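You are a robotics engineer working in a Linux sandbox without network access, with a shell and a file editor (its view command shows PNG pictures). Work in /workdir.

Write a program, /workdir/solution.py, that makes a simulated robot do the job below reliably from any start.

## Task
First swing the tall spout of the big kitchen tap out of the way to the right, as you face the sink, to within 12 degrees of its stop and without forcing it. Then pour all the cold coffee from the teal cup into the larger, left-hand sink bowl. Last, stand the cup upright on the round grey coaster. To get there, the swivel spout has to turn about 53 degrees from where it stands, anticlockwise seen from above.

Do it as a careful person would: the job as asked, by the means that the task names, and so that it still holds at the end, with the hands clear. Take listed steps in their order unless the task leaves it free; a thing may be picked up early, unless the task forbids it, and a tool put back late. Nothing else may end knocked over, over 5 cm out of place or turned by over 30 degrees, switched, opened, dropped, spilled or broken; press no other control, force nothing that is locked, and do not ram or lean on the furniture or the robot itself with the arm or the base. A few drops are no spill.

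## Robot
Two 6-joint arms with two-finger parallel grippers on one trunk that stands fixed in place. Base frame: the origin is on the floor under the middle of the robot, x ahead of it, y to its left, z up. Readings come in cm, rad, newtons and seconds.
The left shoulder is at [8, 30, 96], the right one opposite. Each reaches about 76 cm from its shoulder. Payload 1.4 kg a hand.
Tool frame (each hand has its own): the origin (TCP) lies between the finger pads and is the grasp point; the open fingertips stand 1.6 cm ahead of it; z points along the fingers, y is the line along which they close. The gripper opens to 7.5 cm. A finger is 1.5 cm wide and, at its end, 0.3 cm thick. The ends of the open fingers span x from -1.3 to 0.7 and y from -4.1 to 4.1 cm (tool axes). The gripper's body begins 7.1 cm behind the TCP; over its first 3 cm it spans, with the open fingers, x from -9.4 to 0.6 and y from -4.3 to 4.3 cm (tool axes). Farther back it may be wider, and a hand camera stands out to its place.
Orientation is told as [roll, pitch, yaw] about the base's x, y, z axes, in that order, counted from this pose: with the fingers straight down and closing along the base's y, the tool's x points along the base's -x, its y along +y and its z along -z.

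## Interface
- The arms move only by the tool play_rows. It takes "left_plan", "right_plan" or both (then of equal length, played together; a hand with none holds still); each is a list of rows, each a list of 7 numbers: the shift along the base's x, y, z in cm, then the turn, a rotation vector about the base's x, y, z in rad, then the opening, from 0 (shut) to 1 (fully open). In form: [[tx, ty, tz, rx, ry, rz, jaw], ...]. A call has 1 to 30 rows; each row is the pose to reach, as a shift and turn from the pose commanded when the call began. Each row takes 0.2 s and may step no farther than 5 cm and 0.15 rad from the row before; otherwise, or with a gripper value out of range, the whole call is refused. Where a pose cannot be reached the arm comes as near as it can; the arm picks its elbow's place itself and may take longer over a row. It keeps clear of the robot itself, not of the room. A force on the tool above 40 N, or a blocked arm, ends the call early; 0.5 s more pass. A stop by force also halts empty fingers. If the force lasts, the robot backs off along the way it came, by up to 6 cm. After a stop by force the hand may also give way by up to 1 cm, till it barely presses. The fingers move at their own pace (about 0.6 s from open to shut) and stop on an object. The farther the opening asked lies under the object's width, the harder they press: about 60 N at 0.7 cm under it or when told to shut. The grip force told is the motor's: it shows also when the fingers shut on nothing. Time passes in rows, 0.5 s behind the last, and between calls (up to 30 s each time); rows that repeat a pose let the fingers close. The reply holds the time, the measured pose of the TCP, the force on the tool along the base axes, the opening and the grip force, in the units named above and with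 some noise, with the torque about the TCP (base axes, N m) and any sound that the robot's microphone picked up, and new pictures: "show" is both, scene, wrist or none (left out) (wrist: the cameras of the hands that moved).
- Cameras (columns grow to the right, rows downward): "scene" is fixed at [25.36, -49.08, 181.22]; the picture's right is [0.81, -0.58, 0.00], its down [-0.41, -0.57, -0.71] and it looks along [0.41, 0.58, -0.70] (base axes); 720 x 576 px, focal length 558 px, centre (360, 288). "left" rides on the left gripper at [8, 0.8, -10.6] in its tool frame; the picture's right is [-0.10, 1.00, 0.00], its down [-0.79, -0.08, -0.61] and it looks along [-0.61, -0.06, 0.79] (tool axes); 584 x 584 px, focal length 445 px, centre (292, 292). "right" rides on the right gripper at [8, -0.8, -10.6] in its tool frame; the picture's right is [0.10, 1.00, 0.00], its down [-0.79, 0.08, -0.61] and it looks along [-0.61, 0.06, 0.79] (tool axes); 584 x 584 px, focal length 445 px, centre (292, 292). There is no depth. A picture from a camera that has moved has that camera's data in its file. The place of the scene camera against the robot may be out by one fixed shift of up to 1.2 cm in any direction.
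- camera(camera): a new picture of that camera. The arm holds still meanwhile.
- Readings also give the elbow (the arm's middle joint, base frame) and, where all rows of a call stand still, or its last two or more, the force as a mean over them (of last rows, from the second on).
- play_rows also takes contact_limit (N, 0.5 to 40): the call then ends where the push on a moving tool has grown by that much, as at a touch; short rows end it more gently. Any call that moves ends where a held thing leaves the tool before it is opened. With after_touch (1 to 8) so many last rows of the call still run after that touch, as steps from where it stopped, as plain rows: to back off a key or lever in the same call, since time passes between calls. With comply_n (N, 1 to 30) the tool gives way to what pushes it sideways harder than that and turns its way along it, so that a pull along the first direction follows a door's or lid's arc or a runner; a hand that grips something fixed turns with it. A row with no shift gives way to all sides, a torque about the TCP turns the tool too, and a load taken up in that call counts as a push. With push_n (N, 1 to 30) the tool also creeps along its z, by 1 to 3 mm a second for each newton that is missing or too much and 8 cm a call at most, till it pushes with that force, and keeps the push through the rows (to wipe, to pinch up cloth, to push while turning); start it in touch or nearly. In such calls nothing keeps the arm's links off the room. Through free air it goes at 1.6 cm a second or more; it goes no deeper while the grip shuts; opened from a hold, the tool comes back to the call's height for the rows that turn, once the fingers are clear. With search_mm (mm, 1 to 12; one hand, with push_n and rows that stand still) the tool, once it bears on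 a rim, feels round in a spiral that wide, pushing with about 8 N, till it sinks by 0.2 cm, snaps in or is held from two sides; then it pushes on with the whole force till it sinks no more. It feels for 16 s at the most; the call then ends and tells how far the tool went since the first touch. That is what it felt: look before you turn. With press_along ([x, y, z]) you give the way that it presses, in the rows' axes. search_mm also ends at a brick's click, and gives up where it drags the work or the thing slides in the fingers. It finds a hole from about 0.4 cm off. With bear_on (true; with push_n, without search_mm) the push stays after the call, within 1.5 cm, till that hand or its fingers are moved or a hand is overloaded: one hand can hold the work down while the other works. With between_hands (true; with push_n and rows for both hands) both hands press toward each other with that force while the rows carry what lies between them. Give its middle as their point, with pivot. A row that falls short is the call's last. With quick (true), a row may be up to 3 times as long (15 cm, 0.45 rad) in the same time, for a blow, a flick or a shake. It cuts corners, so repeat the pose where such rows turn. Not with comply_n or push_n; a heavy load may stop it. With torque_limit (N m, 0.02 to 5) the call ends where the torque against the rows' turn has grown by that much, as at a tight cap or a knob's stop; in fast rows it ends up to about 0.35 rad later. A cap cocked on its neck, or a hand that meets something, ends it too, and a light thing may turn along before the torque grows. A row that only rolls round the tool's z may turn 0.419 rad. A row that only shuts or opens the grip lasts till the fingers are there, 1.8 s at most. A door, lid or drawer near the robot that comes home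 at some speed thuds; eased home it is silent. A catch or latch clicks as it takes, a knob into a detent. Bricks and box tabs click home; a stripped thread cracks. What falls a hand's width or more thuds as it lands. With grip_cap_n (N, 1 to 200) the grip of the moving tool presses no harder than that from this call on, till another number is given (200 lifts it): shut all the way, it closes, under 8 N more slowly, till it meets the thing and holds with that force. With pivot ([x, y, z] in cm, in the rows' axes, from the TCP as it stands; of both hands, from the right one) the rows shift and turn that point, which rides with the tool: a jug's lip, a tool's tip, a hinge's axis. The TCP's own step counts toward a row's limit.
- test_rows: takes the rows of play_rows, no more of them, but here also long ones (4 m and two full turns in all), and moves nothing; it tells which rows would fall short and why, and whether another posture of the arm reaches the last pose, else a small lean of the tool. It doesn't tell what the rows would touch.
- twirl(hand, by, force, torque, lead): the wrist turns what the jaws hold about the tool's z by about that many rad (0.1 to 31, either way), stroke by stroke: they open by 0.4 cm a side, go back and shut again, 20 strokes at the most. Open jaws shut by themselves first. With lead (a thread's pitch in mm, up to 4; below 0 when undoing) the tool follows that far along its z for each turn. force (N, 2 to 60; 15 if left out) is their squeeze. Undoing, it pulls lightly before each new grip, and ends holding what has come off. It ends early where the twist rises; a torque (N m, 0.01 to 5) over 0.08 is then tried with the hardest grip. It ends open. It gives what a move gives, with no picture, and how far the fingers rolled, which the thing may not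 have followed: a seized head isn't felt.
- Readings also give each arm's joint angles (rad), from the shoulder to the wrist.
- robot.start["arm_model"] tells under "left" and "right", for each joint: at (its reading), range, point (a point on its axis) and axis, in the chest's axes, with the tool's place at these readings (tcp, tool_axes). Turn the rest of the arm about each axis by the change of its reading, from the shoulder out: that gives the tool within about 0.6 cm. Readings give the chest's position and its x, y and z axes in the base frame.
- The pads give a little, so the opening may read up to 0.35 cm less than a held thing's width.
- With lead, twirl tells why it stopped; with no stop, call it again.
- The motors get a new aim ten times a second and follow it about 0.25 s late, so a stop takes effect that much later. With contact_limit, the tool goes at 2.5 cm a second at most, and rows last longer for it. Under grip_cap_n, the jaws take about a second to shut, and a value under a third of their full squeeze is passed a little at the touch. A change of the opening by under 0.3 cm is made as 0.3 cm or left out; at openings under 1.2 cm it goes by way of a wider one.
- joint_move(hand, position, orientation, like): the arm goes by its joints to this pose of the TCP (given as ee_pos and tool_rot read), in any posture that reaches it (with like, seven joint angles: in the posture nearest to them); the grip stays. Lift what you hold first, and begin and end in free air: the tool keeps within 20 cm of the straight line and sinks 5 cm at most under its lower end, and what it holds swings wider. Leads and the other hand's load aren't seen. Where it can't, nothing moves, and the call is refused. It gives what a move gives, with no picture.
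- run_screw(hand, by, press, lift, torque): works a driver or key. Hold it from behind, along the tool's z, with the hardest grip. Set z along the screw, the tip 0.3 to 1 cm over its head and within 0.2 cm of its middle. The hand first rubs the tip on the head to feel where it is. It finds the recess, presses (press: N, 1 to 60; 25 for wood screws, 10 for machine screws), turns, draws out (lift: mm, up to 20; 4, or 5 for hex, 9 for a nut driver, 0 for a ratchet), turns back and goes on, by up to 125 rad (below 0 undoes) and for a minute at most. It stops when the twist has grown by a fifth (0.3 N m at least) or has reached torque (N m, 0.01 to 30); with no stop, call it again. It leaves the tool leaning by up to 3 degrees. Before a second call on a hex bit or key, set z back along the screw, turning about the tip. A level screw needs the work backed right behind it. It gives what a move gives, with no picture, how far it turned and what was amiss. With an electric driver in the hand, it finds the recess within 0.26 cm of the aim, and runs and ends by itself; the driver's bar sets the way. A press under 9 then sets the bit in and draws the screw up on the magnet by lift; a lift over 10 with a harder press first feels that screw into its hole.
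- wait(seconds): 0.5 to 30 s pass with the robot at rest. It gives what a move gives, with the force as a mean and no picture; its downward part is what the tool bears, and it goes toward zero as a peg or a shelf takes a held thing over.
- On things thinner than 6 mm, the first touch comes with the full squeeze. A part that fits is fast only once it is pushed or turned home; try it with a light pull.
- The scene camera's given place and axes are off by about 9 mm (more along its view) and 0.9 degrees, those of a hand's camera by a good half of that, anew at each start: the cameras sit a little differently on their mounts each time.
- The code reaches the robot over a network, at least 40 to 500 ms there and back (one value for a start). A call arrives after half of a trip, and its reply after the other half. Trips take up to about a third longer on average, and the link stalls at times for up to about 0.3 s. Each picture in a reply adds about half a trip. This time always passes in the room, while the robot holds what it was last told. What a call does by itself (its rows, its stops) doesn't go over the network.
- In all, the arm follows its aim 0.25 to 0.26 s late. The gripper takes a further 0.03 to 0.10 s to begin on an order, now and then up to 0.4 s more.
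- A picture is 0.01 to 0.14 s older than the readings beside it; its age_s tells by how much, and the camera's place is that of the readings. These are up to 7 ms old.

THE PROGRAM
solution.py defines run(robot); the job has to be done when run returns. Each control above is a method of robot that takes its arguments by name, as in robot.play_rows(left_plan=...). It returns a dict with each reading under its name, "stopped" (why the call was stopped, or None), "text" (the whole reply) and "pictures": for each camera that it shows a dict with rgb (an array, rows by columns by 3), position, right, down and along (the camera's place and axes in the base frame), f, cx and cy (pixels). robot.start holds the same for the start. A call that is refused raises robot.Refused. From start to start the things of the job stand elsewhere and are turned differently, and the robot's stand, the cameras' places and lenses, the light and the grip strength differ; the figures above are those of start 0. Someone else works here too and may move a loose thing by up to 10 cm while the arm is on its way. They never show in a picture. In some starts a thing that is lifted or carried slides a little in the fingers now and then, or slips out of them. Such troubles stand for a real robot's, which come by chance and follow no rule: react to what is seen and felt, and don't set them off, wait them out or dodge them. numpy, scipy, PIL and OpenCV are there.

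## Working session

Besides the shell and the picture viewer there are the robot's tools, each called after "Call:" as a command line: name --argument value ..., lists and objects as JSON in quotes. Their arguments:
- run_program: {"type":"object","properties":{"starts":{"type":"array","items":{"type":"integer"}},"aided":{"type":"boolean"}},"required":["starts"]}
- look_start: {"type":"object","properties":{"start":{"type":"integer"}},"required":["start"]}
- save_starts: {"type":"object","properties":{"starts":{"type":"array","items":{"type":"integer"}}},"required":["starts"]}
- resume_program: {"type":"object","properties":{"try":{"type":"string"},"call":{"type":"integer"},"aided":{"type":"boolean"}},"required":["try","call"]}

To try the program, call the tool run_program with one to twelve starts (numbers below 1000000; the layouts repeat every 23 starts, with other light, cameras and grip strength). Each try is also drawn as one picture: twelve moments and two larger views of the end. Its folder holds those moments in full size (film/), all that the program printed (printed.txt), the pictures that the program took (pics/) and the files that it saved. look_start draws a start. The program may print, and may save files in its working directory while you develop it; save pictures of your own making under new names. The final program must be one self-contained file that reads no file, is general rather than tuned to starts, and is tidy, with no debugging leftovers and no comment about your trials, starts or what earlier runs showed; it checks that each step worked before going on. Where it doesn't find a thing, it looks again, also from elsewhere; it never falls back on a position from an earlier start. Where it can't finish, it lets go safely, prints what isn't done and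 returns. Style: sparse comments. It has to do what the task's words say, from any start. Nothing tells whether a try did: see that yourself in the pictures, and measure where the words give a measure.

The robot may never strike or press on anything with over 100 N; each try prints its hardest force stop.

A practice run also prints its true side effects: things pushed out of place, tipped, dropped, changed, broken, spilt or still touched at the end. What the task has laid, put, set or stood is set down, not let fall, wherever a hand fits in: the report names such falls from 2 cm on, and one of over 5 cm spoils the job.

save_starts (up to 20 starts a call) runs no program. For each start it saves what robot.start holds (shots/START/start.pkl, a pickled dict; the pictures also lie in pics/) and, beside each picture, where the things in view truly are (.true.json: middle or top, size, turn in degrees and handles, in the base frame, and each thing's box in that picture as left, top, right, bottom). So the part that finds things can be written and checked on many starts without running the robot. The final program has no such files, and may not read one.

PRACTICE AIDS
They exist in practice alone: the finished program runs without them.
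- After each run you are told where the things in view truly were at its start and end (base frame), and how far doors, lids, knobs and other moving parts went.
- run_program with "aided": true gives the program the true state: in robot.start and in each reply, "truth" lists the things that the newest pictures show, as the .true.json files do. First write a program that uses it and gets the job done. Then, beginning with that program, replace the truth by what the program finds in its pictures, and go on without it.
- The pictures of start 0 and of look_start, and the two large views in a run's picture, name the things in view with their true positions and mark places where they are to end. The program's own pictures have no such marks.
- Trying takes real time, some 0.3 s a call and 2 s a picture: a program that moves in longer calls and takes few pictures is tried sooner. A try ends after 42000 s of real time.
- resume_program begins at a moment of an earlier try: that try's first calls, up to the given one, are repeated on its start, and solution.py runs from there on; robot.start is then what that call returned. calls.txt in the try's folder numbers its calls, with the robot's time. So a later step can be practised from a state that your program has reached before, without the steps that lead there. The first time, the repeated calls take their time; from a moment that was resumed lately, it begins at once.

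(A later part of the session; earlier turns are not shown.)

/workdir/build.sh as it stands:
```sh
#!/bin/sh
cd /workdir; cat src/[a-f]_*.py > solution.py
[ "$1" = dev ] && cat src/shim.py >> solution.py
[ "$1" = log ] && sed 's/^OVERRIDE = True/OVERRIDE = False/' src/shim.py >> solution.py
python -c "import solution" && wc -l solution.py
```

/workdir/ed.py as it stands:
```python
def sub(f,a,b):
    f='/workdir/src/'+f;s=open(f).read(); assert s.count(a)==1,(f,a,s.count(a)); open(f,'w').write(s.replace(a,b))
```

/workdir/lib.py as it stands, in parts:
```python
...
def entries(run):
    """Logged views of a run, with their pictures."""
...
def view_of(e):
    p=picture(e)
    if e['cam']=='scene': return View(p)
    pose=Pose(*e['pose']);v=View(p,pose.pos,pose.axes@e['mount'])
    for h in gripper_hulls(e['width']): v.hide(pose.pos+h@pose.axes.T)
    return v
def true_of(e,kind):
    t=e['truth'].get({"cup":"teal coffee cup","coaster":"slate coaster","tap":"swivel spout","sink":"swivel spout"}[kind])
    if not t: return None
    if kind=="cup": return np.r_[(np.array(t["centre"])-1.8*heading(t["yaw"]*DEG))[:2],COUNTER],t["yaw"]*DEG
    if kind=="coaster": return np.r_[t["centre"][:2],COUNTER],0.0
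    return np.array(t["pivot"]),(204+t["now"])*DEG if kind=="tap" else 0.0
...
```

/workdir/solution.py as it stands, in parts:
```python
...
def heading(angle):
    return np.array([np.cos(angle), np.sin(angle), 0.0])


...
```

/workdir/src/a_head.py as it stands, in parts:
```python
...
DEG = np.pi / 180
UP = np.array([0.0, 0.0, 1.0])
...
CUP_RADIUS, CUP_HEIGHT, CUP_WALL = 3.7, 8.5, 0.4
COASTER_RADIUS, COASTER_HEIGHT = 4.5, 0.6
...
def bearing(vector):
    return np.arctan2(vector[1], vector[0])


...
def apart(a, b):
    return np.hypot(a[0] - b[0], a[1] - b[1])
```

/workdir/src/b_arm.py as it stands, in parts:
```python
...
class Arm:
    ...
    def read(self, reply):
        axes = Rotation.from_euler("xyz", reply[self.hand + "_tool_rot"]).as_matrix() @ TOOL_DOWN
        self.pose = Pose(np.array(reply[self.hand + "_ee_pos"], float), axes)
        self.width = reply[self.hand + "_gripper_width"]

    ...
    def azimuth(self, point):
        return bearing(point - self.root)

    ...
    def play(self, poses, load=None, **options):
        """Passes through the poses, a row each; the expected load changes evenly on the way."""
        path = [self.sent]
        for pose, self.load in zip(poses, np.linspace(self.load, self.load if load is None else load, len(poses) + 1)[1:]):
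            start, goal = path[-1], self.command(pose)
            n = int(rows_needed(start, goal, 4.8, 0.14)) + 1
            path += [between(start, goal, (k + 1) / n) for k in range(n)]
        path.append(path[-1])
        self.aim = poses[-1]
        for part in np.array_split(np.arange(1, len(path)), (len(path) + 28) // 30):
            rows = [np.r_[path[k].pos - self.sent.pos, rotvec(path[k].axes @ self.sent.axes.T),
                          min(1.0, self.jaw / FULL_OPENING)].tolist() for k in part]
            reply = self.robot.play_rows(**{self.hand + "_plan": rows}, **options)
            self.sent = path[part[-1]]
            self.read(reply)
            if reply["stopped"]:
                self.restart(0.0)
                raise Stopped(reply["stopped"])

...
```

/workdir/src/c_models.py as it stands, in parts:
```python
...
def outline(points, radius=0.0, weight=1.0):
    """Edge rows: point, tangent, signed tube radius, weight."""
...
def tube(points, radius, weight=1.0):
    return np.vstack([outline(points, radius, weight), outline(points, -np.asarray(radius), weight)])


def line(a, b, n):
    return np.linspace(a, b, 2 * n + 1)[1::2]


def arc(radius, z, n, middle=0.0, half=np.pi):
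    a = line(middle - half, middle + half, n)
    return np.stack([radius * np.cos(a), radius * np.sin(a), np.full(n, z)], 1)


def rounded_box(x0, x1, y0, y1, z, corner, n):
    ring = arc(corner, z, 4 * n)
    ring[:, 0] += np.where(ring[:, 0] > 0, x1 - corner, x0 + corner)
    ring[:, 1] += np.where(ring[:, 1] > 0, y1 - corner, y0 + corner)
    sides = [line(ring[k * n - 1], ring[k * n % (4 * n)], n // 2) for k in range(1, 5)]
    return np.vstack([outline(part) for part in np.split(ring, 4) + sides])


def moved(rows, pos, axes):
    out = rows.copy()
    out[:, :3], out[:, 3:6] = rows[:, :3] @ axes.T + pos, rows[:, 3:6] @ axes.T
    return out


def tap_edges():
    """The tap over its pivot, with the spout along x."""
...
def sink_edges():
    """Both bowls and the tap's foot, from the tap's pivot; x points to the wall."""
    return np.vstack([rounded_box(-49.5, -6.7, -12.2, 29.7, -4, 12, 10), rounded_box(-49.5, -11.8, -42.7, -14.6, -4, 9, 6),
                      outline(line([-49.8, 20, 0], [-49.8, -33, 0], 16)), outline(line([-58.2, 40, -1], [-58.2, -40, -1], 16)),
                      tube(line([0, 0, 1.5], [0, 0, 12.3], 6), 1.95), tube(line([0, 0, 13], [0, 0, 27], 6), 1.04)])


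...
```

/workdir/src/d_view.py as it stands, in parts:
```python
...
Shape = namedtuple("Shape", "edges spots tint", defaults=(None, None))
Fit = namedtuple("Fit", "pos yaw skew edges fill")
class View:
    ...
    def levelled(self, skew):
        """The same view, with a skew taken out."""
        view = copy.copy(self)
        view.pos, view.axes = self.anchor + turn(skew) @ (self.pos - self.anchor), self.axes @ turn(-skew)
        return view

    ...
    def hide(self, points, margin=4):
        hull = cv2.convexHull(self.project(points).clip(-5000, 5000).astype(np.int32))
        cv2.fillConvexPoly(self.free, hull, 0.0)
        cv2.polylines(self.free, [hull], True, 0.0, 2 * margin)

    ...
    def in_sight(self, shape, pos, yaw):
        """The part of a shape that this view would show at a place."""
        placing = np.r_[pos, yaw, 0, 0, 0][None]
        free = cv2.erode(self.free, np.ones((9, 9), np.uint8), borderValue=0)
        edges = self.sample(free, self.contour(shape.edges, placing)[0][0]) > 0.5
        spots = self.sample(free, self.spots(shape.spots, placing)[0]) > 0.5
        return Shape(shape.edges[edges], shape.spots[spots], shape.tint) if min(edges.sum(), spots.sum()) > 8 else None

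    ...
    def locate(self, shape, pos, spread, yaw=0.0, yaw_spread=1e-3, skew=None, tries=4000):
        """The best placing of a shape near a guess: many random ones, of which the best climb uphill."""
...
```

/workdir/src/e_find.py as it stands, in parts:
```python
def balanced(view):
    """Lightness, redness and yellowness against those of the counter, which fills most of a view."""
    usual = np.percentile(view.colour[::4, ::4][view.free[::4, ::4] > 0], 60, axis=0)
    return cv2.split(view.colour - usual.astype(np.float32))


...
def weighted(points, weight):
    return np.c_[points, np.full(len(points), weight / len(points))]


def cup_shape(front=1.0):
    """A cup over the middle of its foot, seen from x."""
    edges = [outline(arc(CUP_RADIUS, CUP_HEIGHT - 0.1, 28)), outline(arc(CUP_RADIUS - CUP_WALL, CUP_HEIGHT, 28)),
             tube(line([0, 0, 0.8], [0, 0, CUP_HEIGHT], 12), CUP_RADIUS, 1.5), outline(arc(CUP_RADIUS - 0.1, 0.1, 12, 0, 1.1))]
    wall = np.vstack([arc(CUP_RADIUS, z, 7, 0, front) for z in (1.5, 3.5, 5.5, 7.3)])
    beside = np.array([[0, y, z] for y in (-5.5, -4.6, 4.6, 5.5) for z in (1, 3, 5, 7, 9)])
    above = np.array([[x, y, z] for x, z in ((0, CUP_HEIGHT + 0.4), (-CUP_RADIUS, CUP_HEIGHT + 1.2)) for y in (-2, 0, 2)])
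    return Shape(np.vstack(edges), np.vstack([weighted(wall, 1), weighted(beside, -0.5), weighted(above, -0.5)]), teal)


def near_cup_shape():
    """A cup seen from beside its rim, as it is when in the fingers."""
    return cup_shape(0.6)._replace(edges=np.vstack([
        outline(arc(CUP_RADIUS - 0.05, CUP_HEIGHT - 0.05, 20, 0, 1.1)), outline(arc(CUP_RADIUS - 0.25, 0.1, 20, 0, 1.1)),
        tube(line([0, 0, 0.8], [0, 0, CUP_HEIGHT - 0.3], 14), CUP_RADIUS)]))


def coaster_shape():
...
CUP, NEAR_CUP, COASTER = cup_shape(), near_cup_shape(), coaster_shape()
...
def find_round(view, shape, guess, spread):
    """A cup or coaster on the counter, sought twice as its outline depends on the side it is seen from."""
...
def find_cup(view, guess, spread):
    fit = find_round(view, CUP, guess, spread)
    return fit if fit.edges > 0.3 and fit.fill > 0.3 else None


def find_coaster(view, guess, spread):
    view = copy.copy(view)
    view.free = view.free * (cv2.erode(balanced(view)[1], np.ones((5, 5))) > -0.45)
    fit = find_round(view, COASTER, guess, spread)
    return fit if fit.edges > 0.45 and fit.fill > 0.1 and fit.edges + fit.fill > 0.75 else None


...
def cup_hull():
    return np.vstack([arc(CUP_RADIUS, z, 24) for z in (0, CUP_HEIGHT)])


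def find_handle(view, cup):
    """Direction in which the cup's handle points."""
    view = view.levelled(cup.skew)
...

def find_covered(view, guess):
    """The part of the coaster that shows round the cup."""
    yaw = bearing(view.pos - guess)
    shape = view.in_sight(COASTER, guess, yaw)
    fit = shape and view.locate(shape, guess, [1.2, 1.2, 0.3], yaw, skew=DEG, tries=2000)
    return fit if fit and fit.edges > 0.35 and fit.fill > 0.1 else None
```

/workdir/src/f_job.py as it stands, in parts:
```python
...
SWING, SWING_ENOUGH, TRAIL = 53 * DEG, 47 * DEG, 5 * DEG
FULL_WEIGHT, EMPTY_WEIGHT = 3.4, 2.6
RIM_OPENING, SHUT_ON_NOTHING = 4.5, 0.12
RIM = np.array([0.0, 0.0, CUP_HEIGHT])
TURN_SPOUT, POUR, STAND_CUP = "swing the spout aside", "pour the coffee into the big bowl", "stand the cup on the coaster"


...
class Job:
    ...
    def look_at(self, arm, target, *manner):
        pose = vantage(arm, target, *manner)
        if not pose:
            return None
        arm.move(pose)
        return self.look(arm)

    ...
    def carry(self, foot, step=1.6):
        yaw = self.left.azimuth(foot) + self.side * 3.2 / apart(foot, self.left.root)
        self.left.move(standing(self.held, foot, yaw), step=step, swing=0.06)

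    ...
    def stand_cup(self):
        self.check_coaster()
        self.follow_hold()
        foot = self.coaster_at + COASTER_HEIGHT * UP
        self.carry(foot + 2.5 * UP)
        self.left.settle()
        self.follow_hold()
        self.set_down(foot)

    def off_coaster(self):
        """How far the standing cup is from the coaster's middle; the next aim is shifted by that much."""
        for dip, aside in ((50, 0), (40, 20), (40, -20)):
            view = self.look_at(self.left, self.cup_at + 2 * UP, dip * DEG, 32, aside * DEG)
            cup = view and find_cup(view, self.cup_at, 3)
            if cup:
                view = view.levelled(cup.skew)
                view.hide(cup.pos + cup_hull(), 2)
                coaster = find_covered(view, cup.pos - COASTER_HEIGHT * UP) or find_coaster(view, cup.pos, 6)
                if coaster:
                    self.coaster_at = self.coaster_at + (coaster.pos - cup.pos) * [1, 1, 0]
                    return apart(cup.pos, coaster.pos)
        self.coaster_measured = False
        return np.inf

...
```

```bash
cd /workdir && cat > t_after.py <<'EOF'
from lib import *
runs=sorted(glob.glob('runs/01[0-2]_start*'))
data=[]
for r in runs:
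    for e in entries(r):
        if 'off_coaster' in e['who'] and e['cam']=='left':
            cups=[c for c in e['calls'] if c[0]=='cup' and c[4]]
            if not cups: print(e['name'],'no cup');continue
            data.append((e,Fit(*cups[0][3])))
pickle.dump([(e,tuple(c)) for e,c in data],open('after.pkl','wb'))
for e,cup in data:
    tc,tk=true_of(e,'cup')[0],true_of(e,'coaster')[0]
    print(e['name'],'true',(tk-tc)[:2],'tilt',e['truth']['teal coffee cup']['tilt'],[(c[0],np.round(c[3][0]-cup.pos,1).tolist(),round(float(c[3][3]),2),round(float(c[3][4]),2)) for c in e['calls'][1:]],'cup %.2f %.2f'%(cup.edges,cup.fill))
EOF
python t_after.py
```

```text
010/11#90 true [-0.71 -0.6 ] tilt 0 [('covered', [-0.5, -0.6, -0.7], 0.76, 0.26)] cup 0.80 0.94
010/14#54 true [-0.57  0.9 ] tilt 0 [('covered', [-0.6, 0.7, -0.7], 0.76, 0.6)] cup 0.75 0.79
010/15#58 true [-0.36  0.27] tilt 0 [('covered', [-0.6, 0.2, -0.6], 0.83, 0.64)] cup 0.75 0.86
010/16#68 true [-0.76 -1.16] tilt 0 [('covered', [-0.7, -1.0, -0.6], 0.64, 0.4)] cup 0.69 0.88
010/17#81 true [-0.92 -0.31] tilt 0 [('covered', [-0.7, -0.4, -0.7], 0.79, 0.41)] cup 0.71 0.84
010/18#57 true [-0.48  0.35] tilt 0 [('covered', [-0.5, 0.6, -0.7], 0.64, 0.49)] cup 0.69 0.82
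010/19#76 true [-0.97 -0.02] tilt 0 [('covered', [-0.9, 0.2, -0.7], 0.74, 0.46)] cup 0.76 0.76
010/20#57 true [-1.03  0.48] tilt 0 [('covered', [-0.9, 0.6, -0.7], 0.75, 0.49)] cup 0.70 0.71
010/21#79 true [ 1.29 -1.02] tilt 0 [('covered', [0.8, -0.9, -0.6], 0.62, 0.14)] cup 0.81 0.90
010/22#81 true [-1.12  1.  ] tilt 0 [('covered', [-0.9, 1.2, -0.6], 0.74, 0.49)] cup 0.75 0.69
010/7#56 true [-0.79  0.32] tilt 0 [('covered', [-0.7, 0.0, -0.7], 0.7, 0.69)] cup 0.73 0.79
011/46#63 true [-0.9   0.04] tilt 0 [('covered', [-0.9, 0.3, -0.7], 0.77, 0.68)] cup 0.76 0.78
011/47#88 true [-1.07  0.04] tilt 0 [('covered', [-1.0, 0.2, -0.7], 0.8, 0.72)] cup 0.74 0.74
011/48#65 true [ 0.19 -0.  ] tilt 0 [('covered', [-0.3, 0.4, -0.6], 0.75, 0.58)] cup 0.66 0.82
011/49#72 true [-0.7   1.64] tilt 0 [('covered', [-0.8, 1.3, -0.6], 0.7, 0.45)] cup 0.79 0.82
011/49#96 true [0.6  2.12] tilt 0 [('covered', [-0.3, 1.5, -0.6], 0.6, 0.43)] cup 0.78 0.78
011/50#90 true [-0.8  -0.47] tilt 0 [('covered', [-1.0, -0.6, -0.6], 0.82, 0.43)] cup 0.83 0.86
011/51#65 true [-0.35  0.11] tilt 0 [('covered', [-0.5, 0.1, -0.6], 0.73, 0.55)] cup 0.78 0.84
011/52#63 true [-0.56 -0.41] tilt 0 [('covered', [-0.5, -0.2, -0.6], 0.8, 0.22)] cup 0.71 0.77
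011/54#63 true [ 0.4  -0.07] tilt 0 [('covered', [0.3, -0.0, -0.6], 0.76, 0.44)] cup 0.83 0.80
011/55#147 true [-0.7 -0.2] tilt 0 [('covered', [-0.7, 0.0, -0.7], 0.83, 0.7)] cup 0.77 0.80
011/58#63 true [-0.29  0.24] tilt 0 [('covered', [-0.0, 0.4, -0.7], 0.71, 0.55)] cup 0.72 0.82
011/59#97 true [-1.31 -0.43] tilt 0 [('covered', [-1.1, -0.8, -0.7], 0.81, 0.44)] cup 0.70 0.83
011/62#61 true [-0.69 -0.65] tilt 0 [('covered', [-0.6, -0.4, -0.6], 0.7, 0.62)] cup 0.65 0.81
012/49#102 true [-3.71 -4.68] tilt 8 [('covered', [0.5, 0.2, -0.6], 0.27, -0.33), ('coaster', [-4.2, -4.1, -0.1], 0.22, 0.29)] cup 0.76 0.92
012/49#104 true [-3.71 -4.68] tilt 8 [('covered', [1.2, -2.0, -0.6], 0.01, 0.49), ('coaster', [15.0, -7.2, 0.4], 0.3, 0.08)] cup 0.76 0.92
012/49#106 true [-3.71 -4.68] tilt 8 [('covered', [-0.1, 1.7, -0.6], 0.18, -0.14), ('coaster', [-0.5, 4.3, -0.0], 0.08, 0.21)] cup 0.74 0.74
012/49#133 true [1.32 1.61] tilt 0 [('covered', [0.1, 0.9, -0.6], 0.48, 0.56)] cup 0.81 0.79
012/57#69 true [ 0.29 -5.8 ] tilt 8 [('covered', [0.1, 0.4, -0.6], 0.36, 0.07), ('coaster', [0.2, -6.3, -1.2], 0.67, 0.59)] cup 0.79 0.95
012/57#90 true [-0.19  0.78] tilt 0 [('covered', [-0.3, 0.3, -0.6], 0.73, 0.7)] cup 0.76 0.86
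012/61#68 true [-3.23  3.13] tilt 13 [('covered', [-0.1, -0.3, -0.6], 0.51, 0.37)] cup 0.56 0.94
012/63#67 true [-3.1  -0.97] tilt 0 [('covered', [-2.3, -1.0, -0.8], 0.79, 0.51)] cup 0.75 0.85
012/63#91 true [-0.96 -0.09] tilt 0 [('covered', [-0.8, -0.2, -0.7], 0.84, 0.51)] cup 0.76 0.82
012/65#67 true [-4.87  3.83] tilt 7 [('covered', [0.3, -0.4, -0.6], 0.16, 0.47), ('coaster', [1.7, -10.8, -0.3], 0.27, 0.42)] cup 0.73 0.83
012/65#69 true [-4.87  3.83] tilt 7 [('covered', [0.3, -0.4, -0.6], 0.14, 0.45), ('coaster', [3.8, -16.4, -0.2], 0.34, 0.26)] cup 0.70 0.83
012/65#71 true [-4.87  3.83] tilt 7 [('covered', [0.2, -0.4, -0.6], 0.27, 0.37), ('coaster', [-4.4, 4.3, -1.0], 0.28, 0.2)] cup 0.70 0.71
012/65#100 true [-1.23  0.1 ] tilt 0 [('covered', [-1.1, 0.3, -0.6], 0.77, 0.6)] cup 0.77 0.74
012/67#68 true [-2.31 -4.26] tilt 12 [('covered', [0.3, 0.4, -0.6], 0.29, -0.18), ('coaster', [-1.6, -3.8, -0.1], 0.32, 0.33)] cup 0.64 0.94
012/67#70 true [-2.31 -4.26] tilt 12 [('covered', [-0.4, 0.4, -0.6], 0.22, 0.06), ('coaster', [-3.0, -5.1, 0.7], 0.12, 0.14)] cup 0.57 0.86
012/67#72 true [-2.31 -4.26] tilt 12 [('covered', [-0.1, 0.5, -0.5], 0.28, -0.17), ('coaster', [-2.0, -4.5, -0.5], 0.51, 0.38)] cup 0.55 0.82
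012/67#94 true [0.   0.88] tilt 0 [('covered', [-0.2, 0.6, -0.6], 0.58, 0.43)] cup 0.76 0.80
```

```bash
cd /workdir && cat > t_after2.py <<'EOF'
from lib import *
data=pickle.load(open('after.pkl','rb'))
def find_covered2(view, cup):
    view = view.levelled(cup.skew)
    view.free = view.free * (cv2.erode(balanced(view)[1], np.ones((5, 5))) > -0.45)
    view.hide(cup.pos + cup_hull(), 2)
    under = cup.pos - COASTER_HEIGHT * UP
    yaw = bearing(view.pos - under)
    rough = view.locate(COASTER, under, [3.5, 3.5, 0.3], yaw, skew=0.5*DEG, tries=6000)
    fits=[]
    for guess in (under, rough.pos):
        shape = view.in_sight(COASTER, guess, yaw)
        fit = shape and view.locate(shape, guess, [1.0, 1.0, 0.3], yaw, skew=DEG, tries=2000)
        fits.append(fit and (fit,len(shape.edges)))
    return rough,fits
for e,cup in data:
    cup=Fit(*cup)
    tc,tk=true_of(e,'cup')[0],true_of(e,'coaster')[0]
    t=time.time()
    rough,fits=find_covered2(view_of(e),cup)
    s=lambda f:'%s %.2f/%.2f'%((f.pos-cup.pos)[:2].round(1),f.edges,f.fill)
    print(e['name'],'true',(tk-tc)[:2].round(1),'| rough',s(rough),'|',' | '.join(s(f[0])+' n%d'%f[1] if f else 'none' for f in fits),'%.1fs'%(time.time()-t))
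EOF
python t_after2.py
```

```text
010/11#90 true [-0.7 -0.6] | rough [-0.6 -0.7] 0.51/0.20 | [-0.5 -0.6] 0.76/0.25 n35 | [-0.6 -0.7] 0.74/0.37 n36 0.4s
010/14#54 true [-0.6  0.9] | rough [-0.7  0.7] 0.51/0.24 | [-0.6  0.7] 0.76/0.60 n34 | [-0.7  0.7] 0.73/0.44 n35 0.4s
010/15#58 true [-0.4  0.3] | rough [-0.7  0.2] 0.56/0.31 | [-0.6  0.2] 0.83/0.65 n34 | [-0.7  0.2] 0.81/0.61 n35 0.4s
010/16#68 true [-0.8 -1.2] | rough [-0.8 -0.9] 0.47/0.17 | [-0.6 -0.9] 0.68/0.46 n32 | [-0.8 -0.9] 0.75/0.53 n30 0.4s
010/17#81 true [-0.9 -0.3] | rough [-0.8 -0.4] 0.56/0.25 | [-0.7 -0.4] 0.85/0.44 n32 | [-0.8 -0.4] 0.83/0.51 n35 0.4s
010/18#57 true [-0.5  0.4] | rough [-0.6  0.6] 0.47/0.21 | [-0.2  0.4] 0.61/0.57 n29 | [-0.6  0.6] 0.73/0.43 n31 0.4s
010/19#76 true [-1. -0.] | rough [-1.1  0.2] 0.50/0.20 | [-0.9  0.2] 0.75/0.45 n35 | [-1.   0.2] 0.73/0.45 n36 0.4s
010/20#57 true [-1.   0.5] | rough [-1.   0.6] 0.50/0.23 | [-0.9  0.6] 0.78/0.50 n32 | [-1.   0.6] 0.77/0.47 n34 0.4s
010/21#79 true [ 1.3 -1. ] | rough [ 1. -1.] 0.42/0.15 | [ 0.8 -0.9] 0.61/0.15 n34 | [ 1. -1.] 0.74/0.35 n27 0.4s
010/22#81 true [-1.1  1. ] | rough [-1.1  1.3] 0.51/0.24 | [-0.9  1.2] 0.76/0.50 n34 | [-1.1  1.3] 0.73/0.48 n35 0.4s
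010/7#56 true [-0.8  0.3] | rough [-0.8  0.1] 0.52/0.29 | [-0.6  0. ] 0.81/0.67 n31 | [-0.8  0. ] 0.82/0.61 n32 0.4s
011/46#63 true [-0.9  0. ] | rough [-1.2  0.4] 0.53/0.27 | [-0.8  0.2] 0.77/0.61 n32 | [-1.1  0.4] 0.77/0.59 n36 0.4s
011/47#88 true [-1.1  0. ] | rough [-1.6  0.3] 0.57/0.30 | [-1.   0.2] 0.80/0.83 n34 | [-1.6  0.3] 0.77/0.63 n37 0.4s
011/48#65 true [ 0.2 -0. ] | rough [-0.3  0.4] 0.52/0.30 | [-0.2  0.4] 0.75/0.59 n34 | [-0.3  0.4] 0.74/0.61 n34 0.4s
011/49#72 true [-0.7  1.6] | rough [-1.3  1.5] 0.39/0.26 | [-0.7  1.3] 0.70/0.45 n34 | [-1.1  1.5] 0.71/0.54 n34 0.4s
011/49#96 true [0.6 2.1] | rough [-0.3  1.6] 0.48/0.27 | [-0.3  1.4] 0.60/0.44 n35 | [-0.2  1.6] 0.79/0.61 n29 0.4s
011/50#90 true [-0.8 -0.5] | rough [-1.1 -0.7] 0.57/0.26 | [-0.9 -0.6] 0.83/0.43 n34 | [-1.1 -0.7] 0.81/0.52 n36 0.4s
011/51#65 true [-0.3  0.1] | rough [-0.9  0.2] 0.48/0.28 | [-0.5  0.1] 0.73/0.56 n34 | [-0.9  0.3] 0.70/0.56 n35 0.4s
011/52#63 true [-0.6 -0.4] | rough [-0.6 -0.2] 0.53/0.08 | [-0.5 -0.2] 0.84/0.19 n32 | [-0.6 -0.2] 0.84/0.22 n33 0.4s
011/54#63 true [ 0.4 -0.1] | rough [ 0.3 -0. ] 0.50/0.16 | [ 0.3 -0. ] 0.76/0.45 n34 | [ 0.4 -0. ] 0.77/0.46 n32 0.4s
011/55#147 true [-0.7 -0.2] | rough [-1.1  0.1] 0.56/0.35 | [-0.7  0. ] 0.83/0.72 n34 | [-1.   0.1] 0.81/0.71 n36 0.4s
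011/58#63 true [-0.3  0.2] | rough [-0.2  0.5] 0.49/0.24 | [-0.   0.4] 0.74/0.55 n32 | [-0.1  0.4] 0.77/0.58 n27 0.4s
011/59#97 true [-1.3 -0.4] | rough [-1.2 -0.8] 0.58/0.29 | [-1.  -0.7] 0.82/0.47 n34 | [-1.2 -0.8] 0.82/0.56 n35 0.4s
011/62#61 true [-0.7 -0.7] | rough [-0.6 -0.4] 0.46/0.21 | [-0.5 -0.4] 0.72/0.66 n29 | [-0.6 -0.4] 0.75/0.53 n29 0.4s
012/49#102 true [-3.7 -4.7] | rough [-4.5 -4. ] 0.20/0.31 | [0.5 0.2] 0.27/-0.32 n35 | [-4.5 -4.1] 0.69/0.69 n14 0.4s
012/49#104 true [-3.7 -4.7] | rough [-4.5 -4.2] 0.16/0.23 | [0.8 0.5] 0.03/-0.03 n24 | [-4.5 -4.3] 0.89/0.79 n9 0.4s
012/49#106 true [-3.7 -4.7] | rough [-0.9  5.2] 0.12/0.16 | [-0.1  1.6] 0.18/-0.16 n36 | [-1.8  4.7] 0.08/0.36 n36 0.4s
012/49#133 true [1.3 1.6] | rough [0.5 1.2] 0.38/0.25 | [0.4 1. ] 0.48/0.58 n34 | [0.6 1.2] 0.80/0.66 n22 0.4s
012/57#69 true [ 0.3 -5.8] | rough [-0.3 -5.9] 0.55/0.56 | [0.  0.4] 0.36/0.07 n35 | [-0.2 -5.9] 0.70/0.76 n42 0.4s
012/57#90 true [-0.2  0.8] | rough [-0.4  0.4] 0.50/0.27 | [-0.3  0.3] 0.73/0.70 n35 | [-0.4  0.4] 0.71/0.66 n29 0.4s
012/61#68 true [-3.2  3.1] | rough [-4.7  3. ] 0.59/0.48 | [-3.1  1.8] 0.29/0.50 n15 | [-4.6  3.1] 0.80/0.70 n39 0.4s
012/63#67 true [-3.1 -1. ] | rough [-2.6 -1.1] 0.54/0.43 | [-2.2 -1. ] 0.83/0.48 n33 | [-2.6 -1. ] 0.78/0.68 n37 0.4s
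012/63#91 true [-1.  -0.1] | rough [-0.9 -0.3] 0.57/0.26 | [-0.8 -0.2] 0.86/0.49 n32 | [-0.9 -0.3] 0.86/0.52 n34 0.4s
012/65#67 true [-4.9  3.8] | rough [-4.6  4. ] 0.22/0.25 | [ 0.3 -0.3] 0.16/0.52 n34 | [-4.5  4. ] 0.71/0.49 n17 0.4s
012/65#69 true [-4.9  3.8] | rough [ 5.8 -9.9] 0.17/0.20 | [ 0.3 -0.4] 0.15/0.52 n34 | [  5.8 -10. ] 0.16/0.32 n36 0.4s
012/65#71 true [-4.9  3.8] | rough [-4.6  4.3] 0.27/0.20 | [ 0.3 -0.6] 0.20/0.38 n31 | [-4.6  4.3] 0.78/0.51 n17 0.4s
012/65#100 true [-1.2  0.1] | rough [-1.3  0.4] 0.52/0.22 | [-1.1  0.3] 0.77/0.60 n34 | [-1.2  0.3] 0.75/0.51 n36 0.4s
012/67#68 true [-2.3 -4.3] | rough [-2.3 -4.4] 0.32/0.33 | [0.4 0.2] 0.29/-0.17 n35 | [-2.3 -4.4] 0.82/0.64 n16 0.4s
012/67#70 true [-2.3 -4.3] | rough [-2.2 -4.3] 0.17/0.15 | [-0.4  0.3] 0.22/0.06 n32 | [-2.2 -4.2] 0.85/0.39 n9 0.4s
012/67#72 true [-2.3 -4.3] | rough [-2.5 -4.1] 0.45/0.39 | [-0.1  0.4] 0.28/-0.20 n36 | [-2.3 -4.2] 0.75/0.71 n31 0.4s
012/67#94 true [0.  0.9] | rough [-0.2  0.6] 0.41/0.17 | [-0.2  0.6] 0.58/0.43 n34 | [-0.2  0.8] 0.69/0.44 n25 0.4s
```

```bash
cd /workdir && python - <<'EOF'
from ed import sub
sub('e_find.py','''def find_coaster(view, guess, spread):
    view = copy.copy(view)
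    view.free = view.free * (cv2.erode(balanced(view)[1], np.ones((5, 5))) > -0.45)
    fit = find_round(view, COASTER, guess, spread)
''','''def without_teal(view):
    view = copy.copy(view)
    view.free = view.free * (cv2.erode(balanced(view)[1], np.ones((5, 5))) > -0.45)
    return view


def find_coaster(view, guess, spread):
    fit = find_round(without_teal(view), COASTER, guess, spread)
''')
sub('e_find.py','''def find_covered(view, guess):
    """The part of the coaster that shows round the cup."""
    yaw = bearing(view.pos - guess)
    shape = view.in_sight(COASTER, guess, yaw)
    fit = shape and view.locate(shape, guess, [1.2, 1.2, 0.3], yaw, skew=DEG, tries=2000)
    return fit if fit and fit.edges > 0.35 and fit.fill > 0.1 else None
''','''def find_covered(view, cup):
    """The coaster under or beside a standing cup, from the part of it that shows."""
    view = without_teal(view.levelled(cup.skew))
    view.hide(cup.pos + cup_hull(), 2)
    under, yaw = cup.pos - COASTER_HEIGHT * UP, bearing(view.pos - cup.pos)
    rough = view.locate(COASTER, under, [3.5, 3.5, 0.3], yaw, skew=0.5 * DEG, tries=6000)
    shape = view.in_sight(COASTER, rough.pos, yaw)
    fit = shape and view.locate(shape, np.r_[rough.pos[:2], under[2]], [1.0, 1.0, 0.3], yaw, skew=DEG, tries=2000)
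    return fit if fit and fit.edges > 0.55 and fit.fill > 0.05 else None
''')
sub('f_job.py','''        for dip, aside in ((50, 0), (40, 20), (40, -20)):
            view = self.look_at(self.left, self.cup_at + 2 * UP, dip * DEG, 32, aside * DEG)
            cup = view and find_cup(view, self.cup_at, 3)
            if cup:
                view = view.levelled(cup.skew)
                view.hide(cup.pos + cup_hull(), 2)
                coaster = find_covered(view, cup.pos - COASTER_HEIGHT * UP) or find_coaster(view, cup.pos, 6)
                if coaster:
                    self.coaster_at = self.coaster_at + (coaster.pos - cup.pos) * [1, 1, 0]
                    return apart(cup.pos, coaster.pos)
''','''        for dip, aside, below in np.array([[50, 0, 15], [40, 20, 10], [40, -20, 10]]) * DEG:
            view = self.look_at(self.left, self.cup_at + 2 * UP, dip, 32, aside, below)
            cup = view and find_cup(view, self.cup_at, 3)
            coaster = cup and find_covered(view, cup)
            if coaster:
                self.coaster_at = self.coaster_at + (coaster.pos - cup.pos) * [1, 1, 0]
                return apart(cup.pos, coaster.pos)
''')
EOF
cat > t_after3.py <<'EOF'
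from lib import *
data=pickle.load(open('after.pkl','rb'))
E=[]
for e,cup in data:
    cup=Fit(*cup)
    tc,tk=true_of(e,'cup')[0],true_of(e,'coaster')[0]
    f=find_covered(view_of(e),cup)
    if f: E.append((f.pos-cup.pos-tk+tc)[:2])
    print(e['name'],'true',(tk-tc)[:2].round(1),'|','%s %.2f/%.2f'%((f.pos-cup.pos)[:2].round(1),f.edges,f.fill) if f else None)
print(np.mean(E,0),np.std(E,0))
EOF
python t_after3.py | tail -20
for r in runs/010_* runs/011_*; do echo "$r: $(grep 'FIT coaster' $r/full.txt | grep left | tail -1 | sed 's/.*pos/pos/' | cut -c1-130)"; done
```

```text
011/59#97 true [-1.3 -0.4] | [-1.2 -0.8] 0.82/0.56
011/62#61 true [-0.7 -0.7] | [-0.6 -0.4] 0.75/0.53
012/49#102 true [-3.7 -4.7] | [-4.6 -4.1] 0.69/0.69
012/49#104 true [-3.7 -4.7] | [-4.6 -4.3] 0.89/0.79
012/49#106 true [-3.7 -4.7] | None
012/49#133 true [1.3 1.6] | [0.6 1.2] 0.80/0.66
012/57#69 true [ 0.3 -5.8] | [-0.3 -5.9] 0.67/0.76
012/57#90 true [-0.2  0.8] | [-0.4  0.4] 0.71/0.66
012/61#68 true [-3.2  3.1] | [-4.6  3.1] 0.79/0.70
012/63#67 true [-3.1 -1. ] | [-2.6 -1.1] 0.75/0.68
012/63#91 true [-1.  -0.1] | [-0.9 -0.3] 0.85/0.51
012/65#67 true [-4.9  3.8] | [-4.6  4. ] 0.58/0.49
012/65#69 true [-4.9  3.8] | None
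012/65#71 true [-4.9  3.8] | [-4.7  4.3] 0.71/0.51
012/65#100 true [-1.2  0.1] | [-1.2  0.3] 0.74/0.51
012/67#68 true [-2.3 -4.3] | [-2.3 -4.4] 0.82/0.64
012/67#70 true [-2.3 -4.3] | [-2.3 -4.3] 0.84/0.38
012/67#72 true [-2.3 -4.3] | [-2.3 -4.2] 0.74/0.70
012/67#94 true [0.  0.9] | [-0.2  0.8] 0.70/0.44
[-0.21  0.04] [0.37 0.26]
runs/010_start11: pos [34.01 58.44 91.23] yaw -159.0 skew [ 1.6 -1.3 -0.1] edges 0.84 fill 0.47 ERR [ 0.61 -0.36 -0.27]
runs/010_start14: pos [38.13 23.1  91.4 ] yaw 148.0 skew [ 0.3 -0.2 -0. ] edges 0.56 fill 0.60 ERR [ 0.03 -0.6  -0.1 ]
runs/010_start15: pos [46.66 35.04 91.69] yaw -153.9 skew [-0.   2.2  0.2] edges 0.90 fill 0.72 ERR [0.06 0.04 0.19]
runs/010_start16: pos [46.61 30.41 91.17] yaw -160.2 skew [-2.6 -2.1 -0. ] edges 0.86 fill 0.57 ERR [ 0.11  0.81 -0.33]
runs/010_start17: pos [51.36 35.01 91.37] yaw 159.9 skew [1.6 0.5 0.1] edges 0.91 fill 0.85 ERR [ 0.26  0.21 -0.13]
runs/010_start18: pos [41.45 15.6  91.81] yaw 178.7 skew [ 2.2  1.5 -0.1] edges 0.89 fill 0.74 ERR [-0.05 -0.8   0.31]
runs/010_start19: pos [38.9  20.93 90.92] yaw -175.1 skew [-2.1 -3.1  0. ] edges 0.84 fill 0.28 ERR [ 0.8   0.33 -0.58]
runs/010_start20: pos [39.46 28.77 91.67] yaw -161.1 skew [ 1.7  1.6 -0. ] edges 0.85 fill 0.70 ERR [ 0.06 -0.43  0.17]
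runs/010_start21: pos [33.31 58.68 90.61] yaw -114.1 skew [ 4.5 -2.7 -0.1] edges 0.86 fill 0.68 ERR [ 0.21 -1.02 -0.89]
runs/010_start22: pos [41.58 20.34 91.63] yaw -177.1 skew [ 0.9  0.2 -0.1] edges 0.84 fill 0.39 ERR [ 0.28 -0.96  0.13]
runs/010_start7: pos [48.87 28.1  91.47] yaw 154.1 skew [-2.   1.1 -0. ] edges 0.89 fill 0.70 ERR [-0.03 -0.2  -0.03]
runs/011_start46: pos [47.61 25.15 91.42] yaw 171.3 skew [-0.3 -0.   0.1] edges 0.90 fill 0.79 ERR [ 0.31 -0.05 -0.08]
runs/011_start47: pos [39.42 20.6  91.57] yaw 160.7 skew [0.1 3.7 0.1] edges 0.82 fill 0.77 ERR [-0.58  0.2   0.07]
runs/011_start48: pos [39.97 15.08 91.51] yaw 152.4 skew [ 0.7  0.9 -0.2] edges 0.81 fill 0.59 ERR [ 0.17 -0.32  0.01]
runs/011_start49: pos [47.88 33.3  90.35] yaw -177.6 skew [ 1.8 -6.8 -0. ] edges 0.89 fill 0.83 ERR [ 0.18 -1.   -1.15]
runs/011_start50: pos [35.68 51.92 91.39] yaw -147.0 skew [-0.8 -1.4  0.1] edges 0.88 fill 0.73 ERR [ 0.08 -0.08 -0.11]
runs/011_start51: pos [41.84 29.82 91.45] yaw 176.6 skew [0.8 0.8 0. ] edges 0.87 fill 0.70 ERR [ 0.34  0.02 -0.05]
runs/011_start52: pos [38.77 28.3  91.53] yaw 174.1 skew [1.4 2.3 0. ] edges 0.90 fill 0.70 ERR [0.27 0.1  0.03]
runs/011_start54: pos [46.58 35.52 91.72] yaw -174.9 skew [-0.   1.8  0.1] edges 0.90 fill 0.82 ERR [0.18 0.22 0.22]
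runs/011_start55: pos [50.07 28.72 91.6 ] yaw 175.2 skew [ 3.   2.7 -0.2] edges 0.90 fill 0.88 ERR [ 0.37 -0.18  0.1 ]
runs/011_start58: pos [45.46 36.55 91.26] yaw -175.0 skew [-1.6 -0.9 -0.1] edges 0.89 fill 0.84 ERR [ 0.06  0.25 -0.24]
runs/011_start59: pos [44.35 40.41 91.88] yaw -165.2 skew [-0.1  3.9 -0.1] edges 0.83 fill 0.64 ERR [0.35 0.51 0.38]
runs/011_start62: pos [46.76 30.01 90.9 ] yaw 177.0 skew [-2.1 -2.1  0.1] edges 0.89 fill 0.78 ERR [ 0.26  0.41 -0.6 ]
```

```bash
cd /workdir && tail -42 runs/011_start47/full.txt | cut -c1-200
```

```text
   58 t121 pick_cup/pinch/settle left [ 47.1  23.4 102.7] err [-0.05  0.03 -0.47] [ 0.1  0.5 -0. ] w 4.49 F [2.4, -1.3, 2.5] trim [ 0.3 -0.3 -0.4 -0.1 -0.1  0.3] 
   59 t122 pick_cup/pinch/settle left [ 47.1  23.4 102.7] err [-0.04  0.02 -0.38] [0.2 0.4 0.1] w 4.49 F [-2.8, -0.1, -2.4] trim [ 0.2 -0.5 -0.9  0.2 -0.   0.3] 
   60 t125 pick_cup/pinch left [49.3 23.7 98.7] err [-0.04  0.01  0.27] [-0.1 -0.2 -0.2] w 4.49 F [-0.1, -0.7, 1.5] trim [ 0.1 -0.3 -0.6  0.1 -0.   0.2] 
FIT held #61 ok rim [-0.36  0.12 -0.19] [-0.8 -2.5  0. ] edges 0.72 fill 0.91
   62 t127 pick_cup/pinch/grip left [49.3 23.7 98.7] err [ 0.08 -0.02  0.43] [-0.1 -0.5 -0.3] w 0.94 F [-1.5, 0.3, 2.0] trim [ 0.1 -0.3 -0.6  0.1 -0.   0.2] 
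FIT held #63 ok rim [ 0.03 -0.17 -0.38] [ 0.2  6.  -0.1] edges 0.68 fill 0.98
   64 t130 pick_cup left [49.3 23.7 98.7] err [ 0.12 -0.03  0.5 ] [-0.3 -0.6 -0.3] w 0.94 F [-0.3, -0.2, -1.1] trim [ 0.1 -0.3 -0.6  0.1 -0.   0.2] 
   65 t132 pick_cup left [ 47.6  23.5 101.7] err [0.01 0.08 0.17] [ 0.2 -0.3 -0.3] w 0.94 F [-0.5, 0.7, -6.8] trim [ 0.1 -0.2 -0.4  0.1 -0.   0.1] 
   true cup [48.0, 18.9, 98.4] tilt 3 [93.9, 103.0] yaw -88.0 w 0.94 thought 1 off [-0.91 -0.39  1.15]
FIT held #66 ok rim [-0.09  0.03  0.1 ] [-0.   1.5  0. ] edges 0.73 fill 0.96
   67 t136 pour/carry left [ 48.5  23.2 101.6] err [-0.03  0.08  0.32] [ 0.1 -0.5  0.5] w 0.94 F [-3.5, -0.8, -4.1] trim [ 0.  -0.1 -0.2  0.  -0.   0.1] 
   68 t139 pour/carry left [ 49.2  11.3 101.6] err [-0.01  0.13 -0.02] [0.2 0.3 0.1] w 0.84 F [-4.6, 2.4, -5.5] trim [ 0.  -0.  -0.1  0.  -0.   0. ] 
   69 t143 pour left [ 57.6   4.5 102.1] err [0.02 0.05 0.02] [ 0.1  0.3 -0.1] w 0.79 F [-8.4, 4.5, -6.6] trim [ 0. -0. -0.  0. -0.  0.] 
   true cup [55.9, 0.4, 98.6] tilt 8 [93.7, 103.5] yaw -118.0 w 0.79 thought 0 off [-1.43  0.13  1.18]
FIT held #70 ok rim [-0.02  0.04  0.15] [ 1.6  7.2 -0.1] edges 0.80 fill 0.87
   71 t147 pour left [ 64.3  -1.  104.4] err [-0.08  0.13 -1.66] [1.2 1.5 0.1] w 0.79 F [2.5, -1.0, -3.0] trim [ 0. -0. -0.  0. -0.  0.] 
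   72 t153 pour left [ 60.2  -7.6 106.5] err [ 0.13  0.05 -0.24] [0.4 0.5 0.1] w 0.79 F [0.6, -0.1, -1.0] trim [ 0. -0. -0.  0. -0.  0.] 
   73 t157 pour left [ 60.2  -7.6 106.5] err [ 0.11  0.03 -0.28] [0.4 0.5 0.1] w 0.77 F [-0.5, 0.8, -0.9] trim [ 0. -0. -0.  0. -0.  0.] 
   true cup [65.6, -6.8, 100.5] tilt 105 [93.4, 107.6] yaw 38.0 w 0.77 thought 108 off [-0.87  1.69  3.51]
FIT held #74 ok rim [-0.07 -0.06 -0.07] [0.1 0.1 0. ] edges 0.79 fill 0.86
The cup has been tipped by about 108 degrees over the big bowl.
   75 t163 pour/leave_bowl left [ 56.3   5.3 101.7] err [-0.23 -0.1  -0.29] [ 0.3  0.4 -0.4] w 0.77 F [-11.4, 5.6, -9.0] trim [ 0. -0. -0.  0. -0.  0.] 
   76 t166 pour/leave_bowl/carry left [ 47.9  11.4 101.9] err [-0.17 -0.03 -0.3 ] [-0.   0.5  0.1] w 0.77 F [4.4, -2.7, -0.4] trim [ 0. -0. -0.  0. -0.  0.] 
   true cup [45.9, 6.8, 98.3] tilt 4 [93.6, 102.9] yaw -115.0 w 0.77 thought 1 off [-0.95  0.26  1.17]
FIT coaster #77 scene ok pos [41.3  20.75 91.4 ] yaw -107.9 skew [ 0.3 -0.  -0. ] edges 0.73 fill 0.74 ERR [ 1.5   0.35 -0.1 ]
   78 t171 stand_cup/carry left [ 49.1  23.8 101.4] err [-0.02 -0.   -0.12] [0.6 0.2 0. ] w 0.72 F [4.6, -2.1, -1.4] trim [ 0. -0. -0.  0. -0.  0.] 
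   true cup [49.0, 18.6, 97.6] tilt 9 [92.7, 102.4] yaw -101.0 w 0.72 thought 1 off [-1.5   0.38  1.5 ]
FIT coaster #79 scene ok pos [41.4  20.87 91.4 ] yaw -107.9 skew [ 0.3 -0.   0. ] edges 0.76 fill 0.71 ERR [ 1.6   0.47 -0.1 ]
   80 t174 stand_cup/carry left [ 40.8  23.6 101.1] err [-0.12  0.19 -0.12] [0.3 0.2 0.2] w 0.72 F [2.5, 0.2, -0.8] trim [ 0. -0. -0.  0. -0.  0.] 
   true cup [40.4, 18.8, 97.3] tilt 9 [92.4, 102.2] yaw -103.0 w 0.72 thought 0 off [-1.49  0.25  1.48]
FIT held #81 ok rim [ 0.1  -0.02 -0.49] [ 1.1  6.8 -0.1] edges 0.64 fill 0.87
   82 t177 stand_cup/set_down/carry left [40.5 23.7 99.6] err [ 0.42 -0.09  0.65] [-0.3 -1.4  0.1] w 0.72 F [-3.6, 1.4, -2.4] trim [ 0. -0. -0.  0. -0.  0.] 
   83 t179 stand_cup/set_down left [40.5 23.7 99.6] err [ 0.44 -0.07  0.61] [-0.1 -1.1  0.1] w 0.72 F [-1.1, -0.1, 1.9] trim [ 0. -0. -0.  0. -0.  0.] 
   84 t181 stand_cup/set_down left [ 40.5  23.7 100.2] err [ 0.4  -0.06 -0.01] [ 0.1 -0.5  0.1] w 0.72 F [-3.9, 0.4, -5.0] trim [ 0. -0. -0.  0. -0.  0.] 
   85 t183 stand_cup/set_down/grip left [ 40.5  23.7 100.2] err [ 0.25 -0.07 -0.04] [0.2 0.1 0.1] w 4.51 F [-1.8, 1.7, -1.6] trim [ 0. -0. -0.  0. -0.  0.] 
   86 t186 stand_cup/set_down left [ 37.2  24.1 106.2] err [ 0.06 -0.01  0.2 ] [ 0.1 -0.4 -0.2] w 4.51 F [0.0, 0.6, -2.6] trim [ 0. -0. -0.  0. -0.  0.] 
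   87 t188 off_coaster left [ 28.9  23.6 110.4] err [-0.17  0.08  0.39] [-0.1 -0.6  0.1] w 4.51 F [0.1, 0.9, -2.0] trim [ 0. -0. -0.  0. -0.  0.] 
FIT cup #88 left ok pos [40.74 20.25 92.11] yaw 163.1 skew [ 0.2  3.5 -0.4] edges 0.74 fill 0.74 ERR [-0.14 -0.11  0.61]
FIT covered #88 left ok pos [39.72 20.44 91.45] yaw 163.3 skew [-0.1 -0.4  0. ] edges 0.80 fill 0.72 ERR [-0.08  0.04 -0.05]
The cup stands on the coaster.
   89 t191 withdraw/park left [ 28.  30. 107.] err [-0.23 -0.15  0.01] [-0.2  0.  -0. ] w 4.51 F [1.1, -1.4, 1.8] trim [ 0. -0. -0.  0. -0.  0.] 
   90 t193 withdraw/park right [ 28. -30. 107.] err [-0.04  0.17  0.46] [ 0.2 -1.1  0.3] w 7.46 F [-0.1, -0.5, -0.6] trim [0. 0. 0. 0. 0. 0.] 
```

```bash
cd /workdir && python - <<'EOF'
from ed import sub
sub('f_job.py','''FULL_WEIGHT, EMPTY_WEIGHT = 3.4, 2.6
''','''FULL_WEIGHT, EMPTY_WEIGHT = 3.4, 2.6
LOADED_FLEX = 0.6
''')
sub('f_job.py','''        foot = self.coaster_at + COASTER_HEIGHT * UP
        self.carry(foot + 2.5 * UP)
''','''        foot = self.coaster_at + COASTER_HEIGHT * UP - LOADED_FLEX * heading(self.left.azimuth(self.coaster_at))
        self.carry(foot + 2.5 * UP)
''')
sub('b_arm.py','''        path = [self.sent]
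        for pose, self.load in zip(poses, np.linspace(self.load, self.load if load is None else load, len(poses) + 1)[1:]):
''','''        path = [self.sent]
        loads = np.linspace(self.load, self.load if load is None else load, len(poses) + 1)[1:]
        for pose, self.load in zip(poses, loads):
''')
EOF
./build.sh; awk 'length>120{print FILENAME":"FNR": "length}' src/[a-f]_*.py; python -m pyflakes solution.py 2>&1 | head; python - <<'EOF'
import re,ast
s=open('/workdir/solution.py').read()
t=ast.parse(s)
names=set()
for n in ast.walk(t):
    if isinstance(n,(ast.FunctionDef,ast.ClassDef)): names.add(n.name)
for n in t.body:
    if isinstance(n,ast.Assign):
        for m in ast.walk(n.targets[0]):
            if isinstance(m,ast.Name): names.add(m.id)
print([n for n in names if len(re.findall(r'\b'+n+r'\b',s))<2])
EOF
```

```text
1061 solution.py
src/c_models.py:52: 123
src/c_models.py:53: 127
src/e_find.py:30: 127
src/e_find.py:33: 122
src/e_find.py:40: 121
src/f_job.py:11: 122
python3.13: No module named pyflakes
['moved']
```

```bash
cd /workdir && python - <<'EOF'
from ed import sub
sub('c_models.py','''def moved(rows, pos, axes):
    out = rows.copy()
    out[:, :3], out[:, 3:6] = rows[:, :3] @ axes.T + pos, rows[:, 3:6] @ axes.T
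    return out


''','')
sub('c_models.py','''    return np.vstack([rounded_box(-49.5, -6.7, -12.2, 29.7, -4, 12, 10), rounded_box(-49.5, -11.8, -42.7, -14.6, -4, 9, 6),
                      outline(line([-49.8, 20, 0], [-49.8, -33, 0], 16)), outline(line([-58.2, 40, -1], [-58.2, -40, -1], 16)),
                      tube(line([0, 0, 1.5], [0, 0, 12.3], 6), 1.95), tube(line([0, 0, 13], [0, 0, 27], 6), 1.04)])
''','''    return np.vstack([
        rounded_box(-49.5, -6.7, -12.2, 29.7, -4, 12, 10), rounded_box(-49.5, -11.8, -42.7, -14.6, -4, 9, 6),
        outline(line([-49.8, 20, 0], [-49.8, -33, 0], 16)), outline(line([-58.2, 40, -1], [-58.2, -40, -1], 16)),
        tube(line([0, 0, 1.5], [0, 0, 12.3], 6), 1.95), tube(line([0, 0, 13], [0, 0, 27], 6), 1.04)])
''')
sub('e_find.py','''             tube(line([0, 0, 0.8], [0, 0, CUP_HEIGHT], 12), CUP_RADIUS, 1.5), outline(arc(CUP_RADIUS - 0.1, 0.1, 12, 0, 1.1))]
''','''             tube(line([0, 0, 0.8], [0, 0, CUP_HEIGHT], 12), CUP_RADIUS, 1.5),
             outline(arc(CUP_RADIUS - 0.1, 0.1, 12, 0, 1.1))]
''')
sub('e_find.py','''    above = np.array([[x, y, z] for x, z in ((0, CUP_HEIGHT + 0.4), (-CUP_RADIUS, CUP_HEIGHT + 1.2)) for y in (-2, 0, 2)])
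    return Shape(np.vstack(edges), np.vstack([weighted(wall, 1), weighted(beside, -0.5), weighted(above, -0.5)]), teal)
''','''    above = np.array([[x, y, CUP_HEIGHT + z] for x, z in ((0, 0.4), (-CUP_RADIUS, 1.2)) for y in (-2, 0, 2)])
    return Shape(np.vstack(edges), np.vstack([weighted(wall, 1), weighted(beside, -0.5), weighted(above, -0.5)]), teal)
''')
sub('e_find.py','''        outline(arc(CUP_RADIUS - 0.05, CUP_HEIGHT - 0.05, 20, 0, 1.1)), outline(arc(CUP_RADIUS - 0.25, 0.1, 20, 0, 1.1)),
        tube(line([0, 0, 0.8], [0, 0, CUP_HEIGHT - 0.3], 14), CUP_RADIUS)]))
''','''        outline(arc(CUP_RADIUS - 0.05, CUP_HEIGHT - 0.05, 20, 0, 1.1)),
        outline(arc(CUP_RADIUS - 0.25, 0.1, 20, 0, 1.1)),
        tube(line([0, 0, 0.8], [0, 0, CUP_HEIGHT - 0.3], 14), CUP_RADIUS)]))
''')
sub('f_job.py','''TURN_SPOUT, POUR, STAND_CUP = "swing the spout aside", "pour the coffee into the big bowl", "stand the cup on the coaster"
''','''TURN_SPOUT = "swing the spout aside"
POUR = "pour the coffee into the big bowl"
STAND_CUP = "stand the cup on the coaster"
''')
sub('f_job.py','''LOADED_FLEX = 0.6
''','''LOADED_FLEX = 0.6  # A carried cup hangs this much farther out than the joints tell.
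''')
EOF
./build.sh; awk 'length>120{print FILENAME":"FNR": "length}' src/[a-f]_*.py; cp -r src old/src_v3
```

```text
1060 solution.py
```

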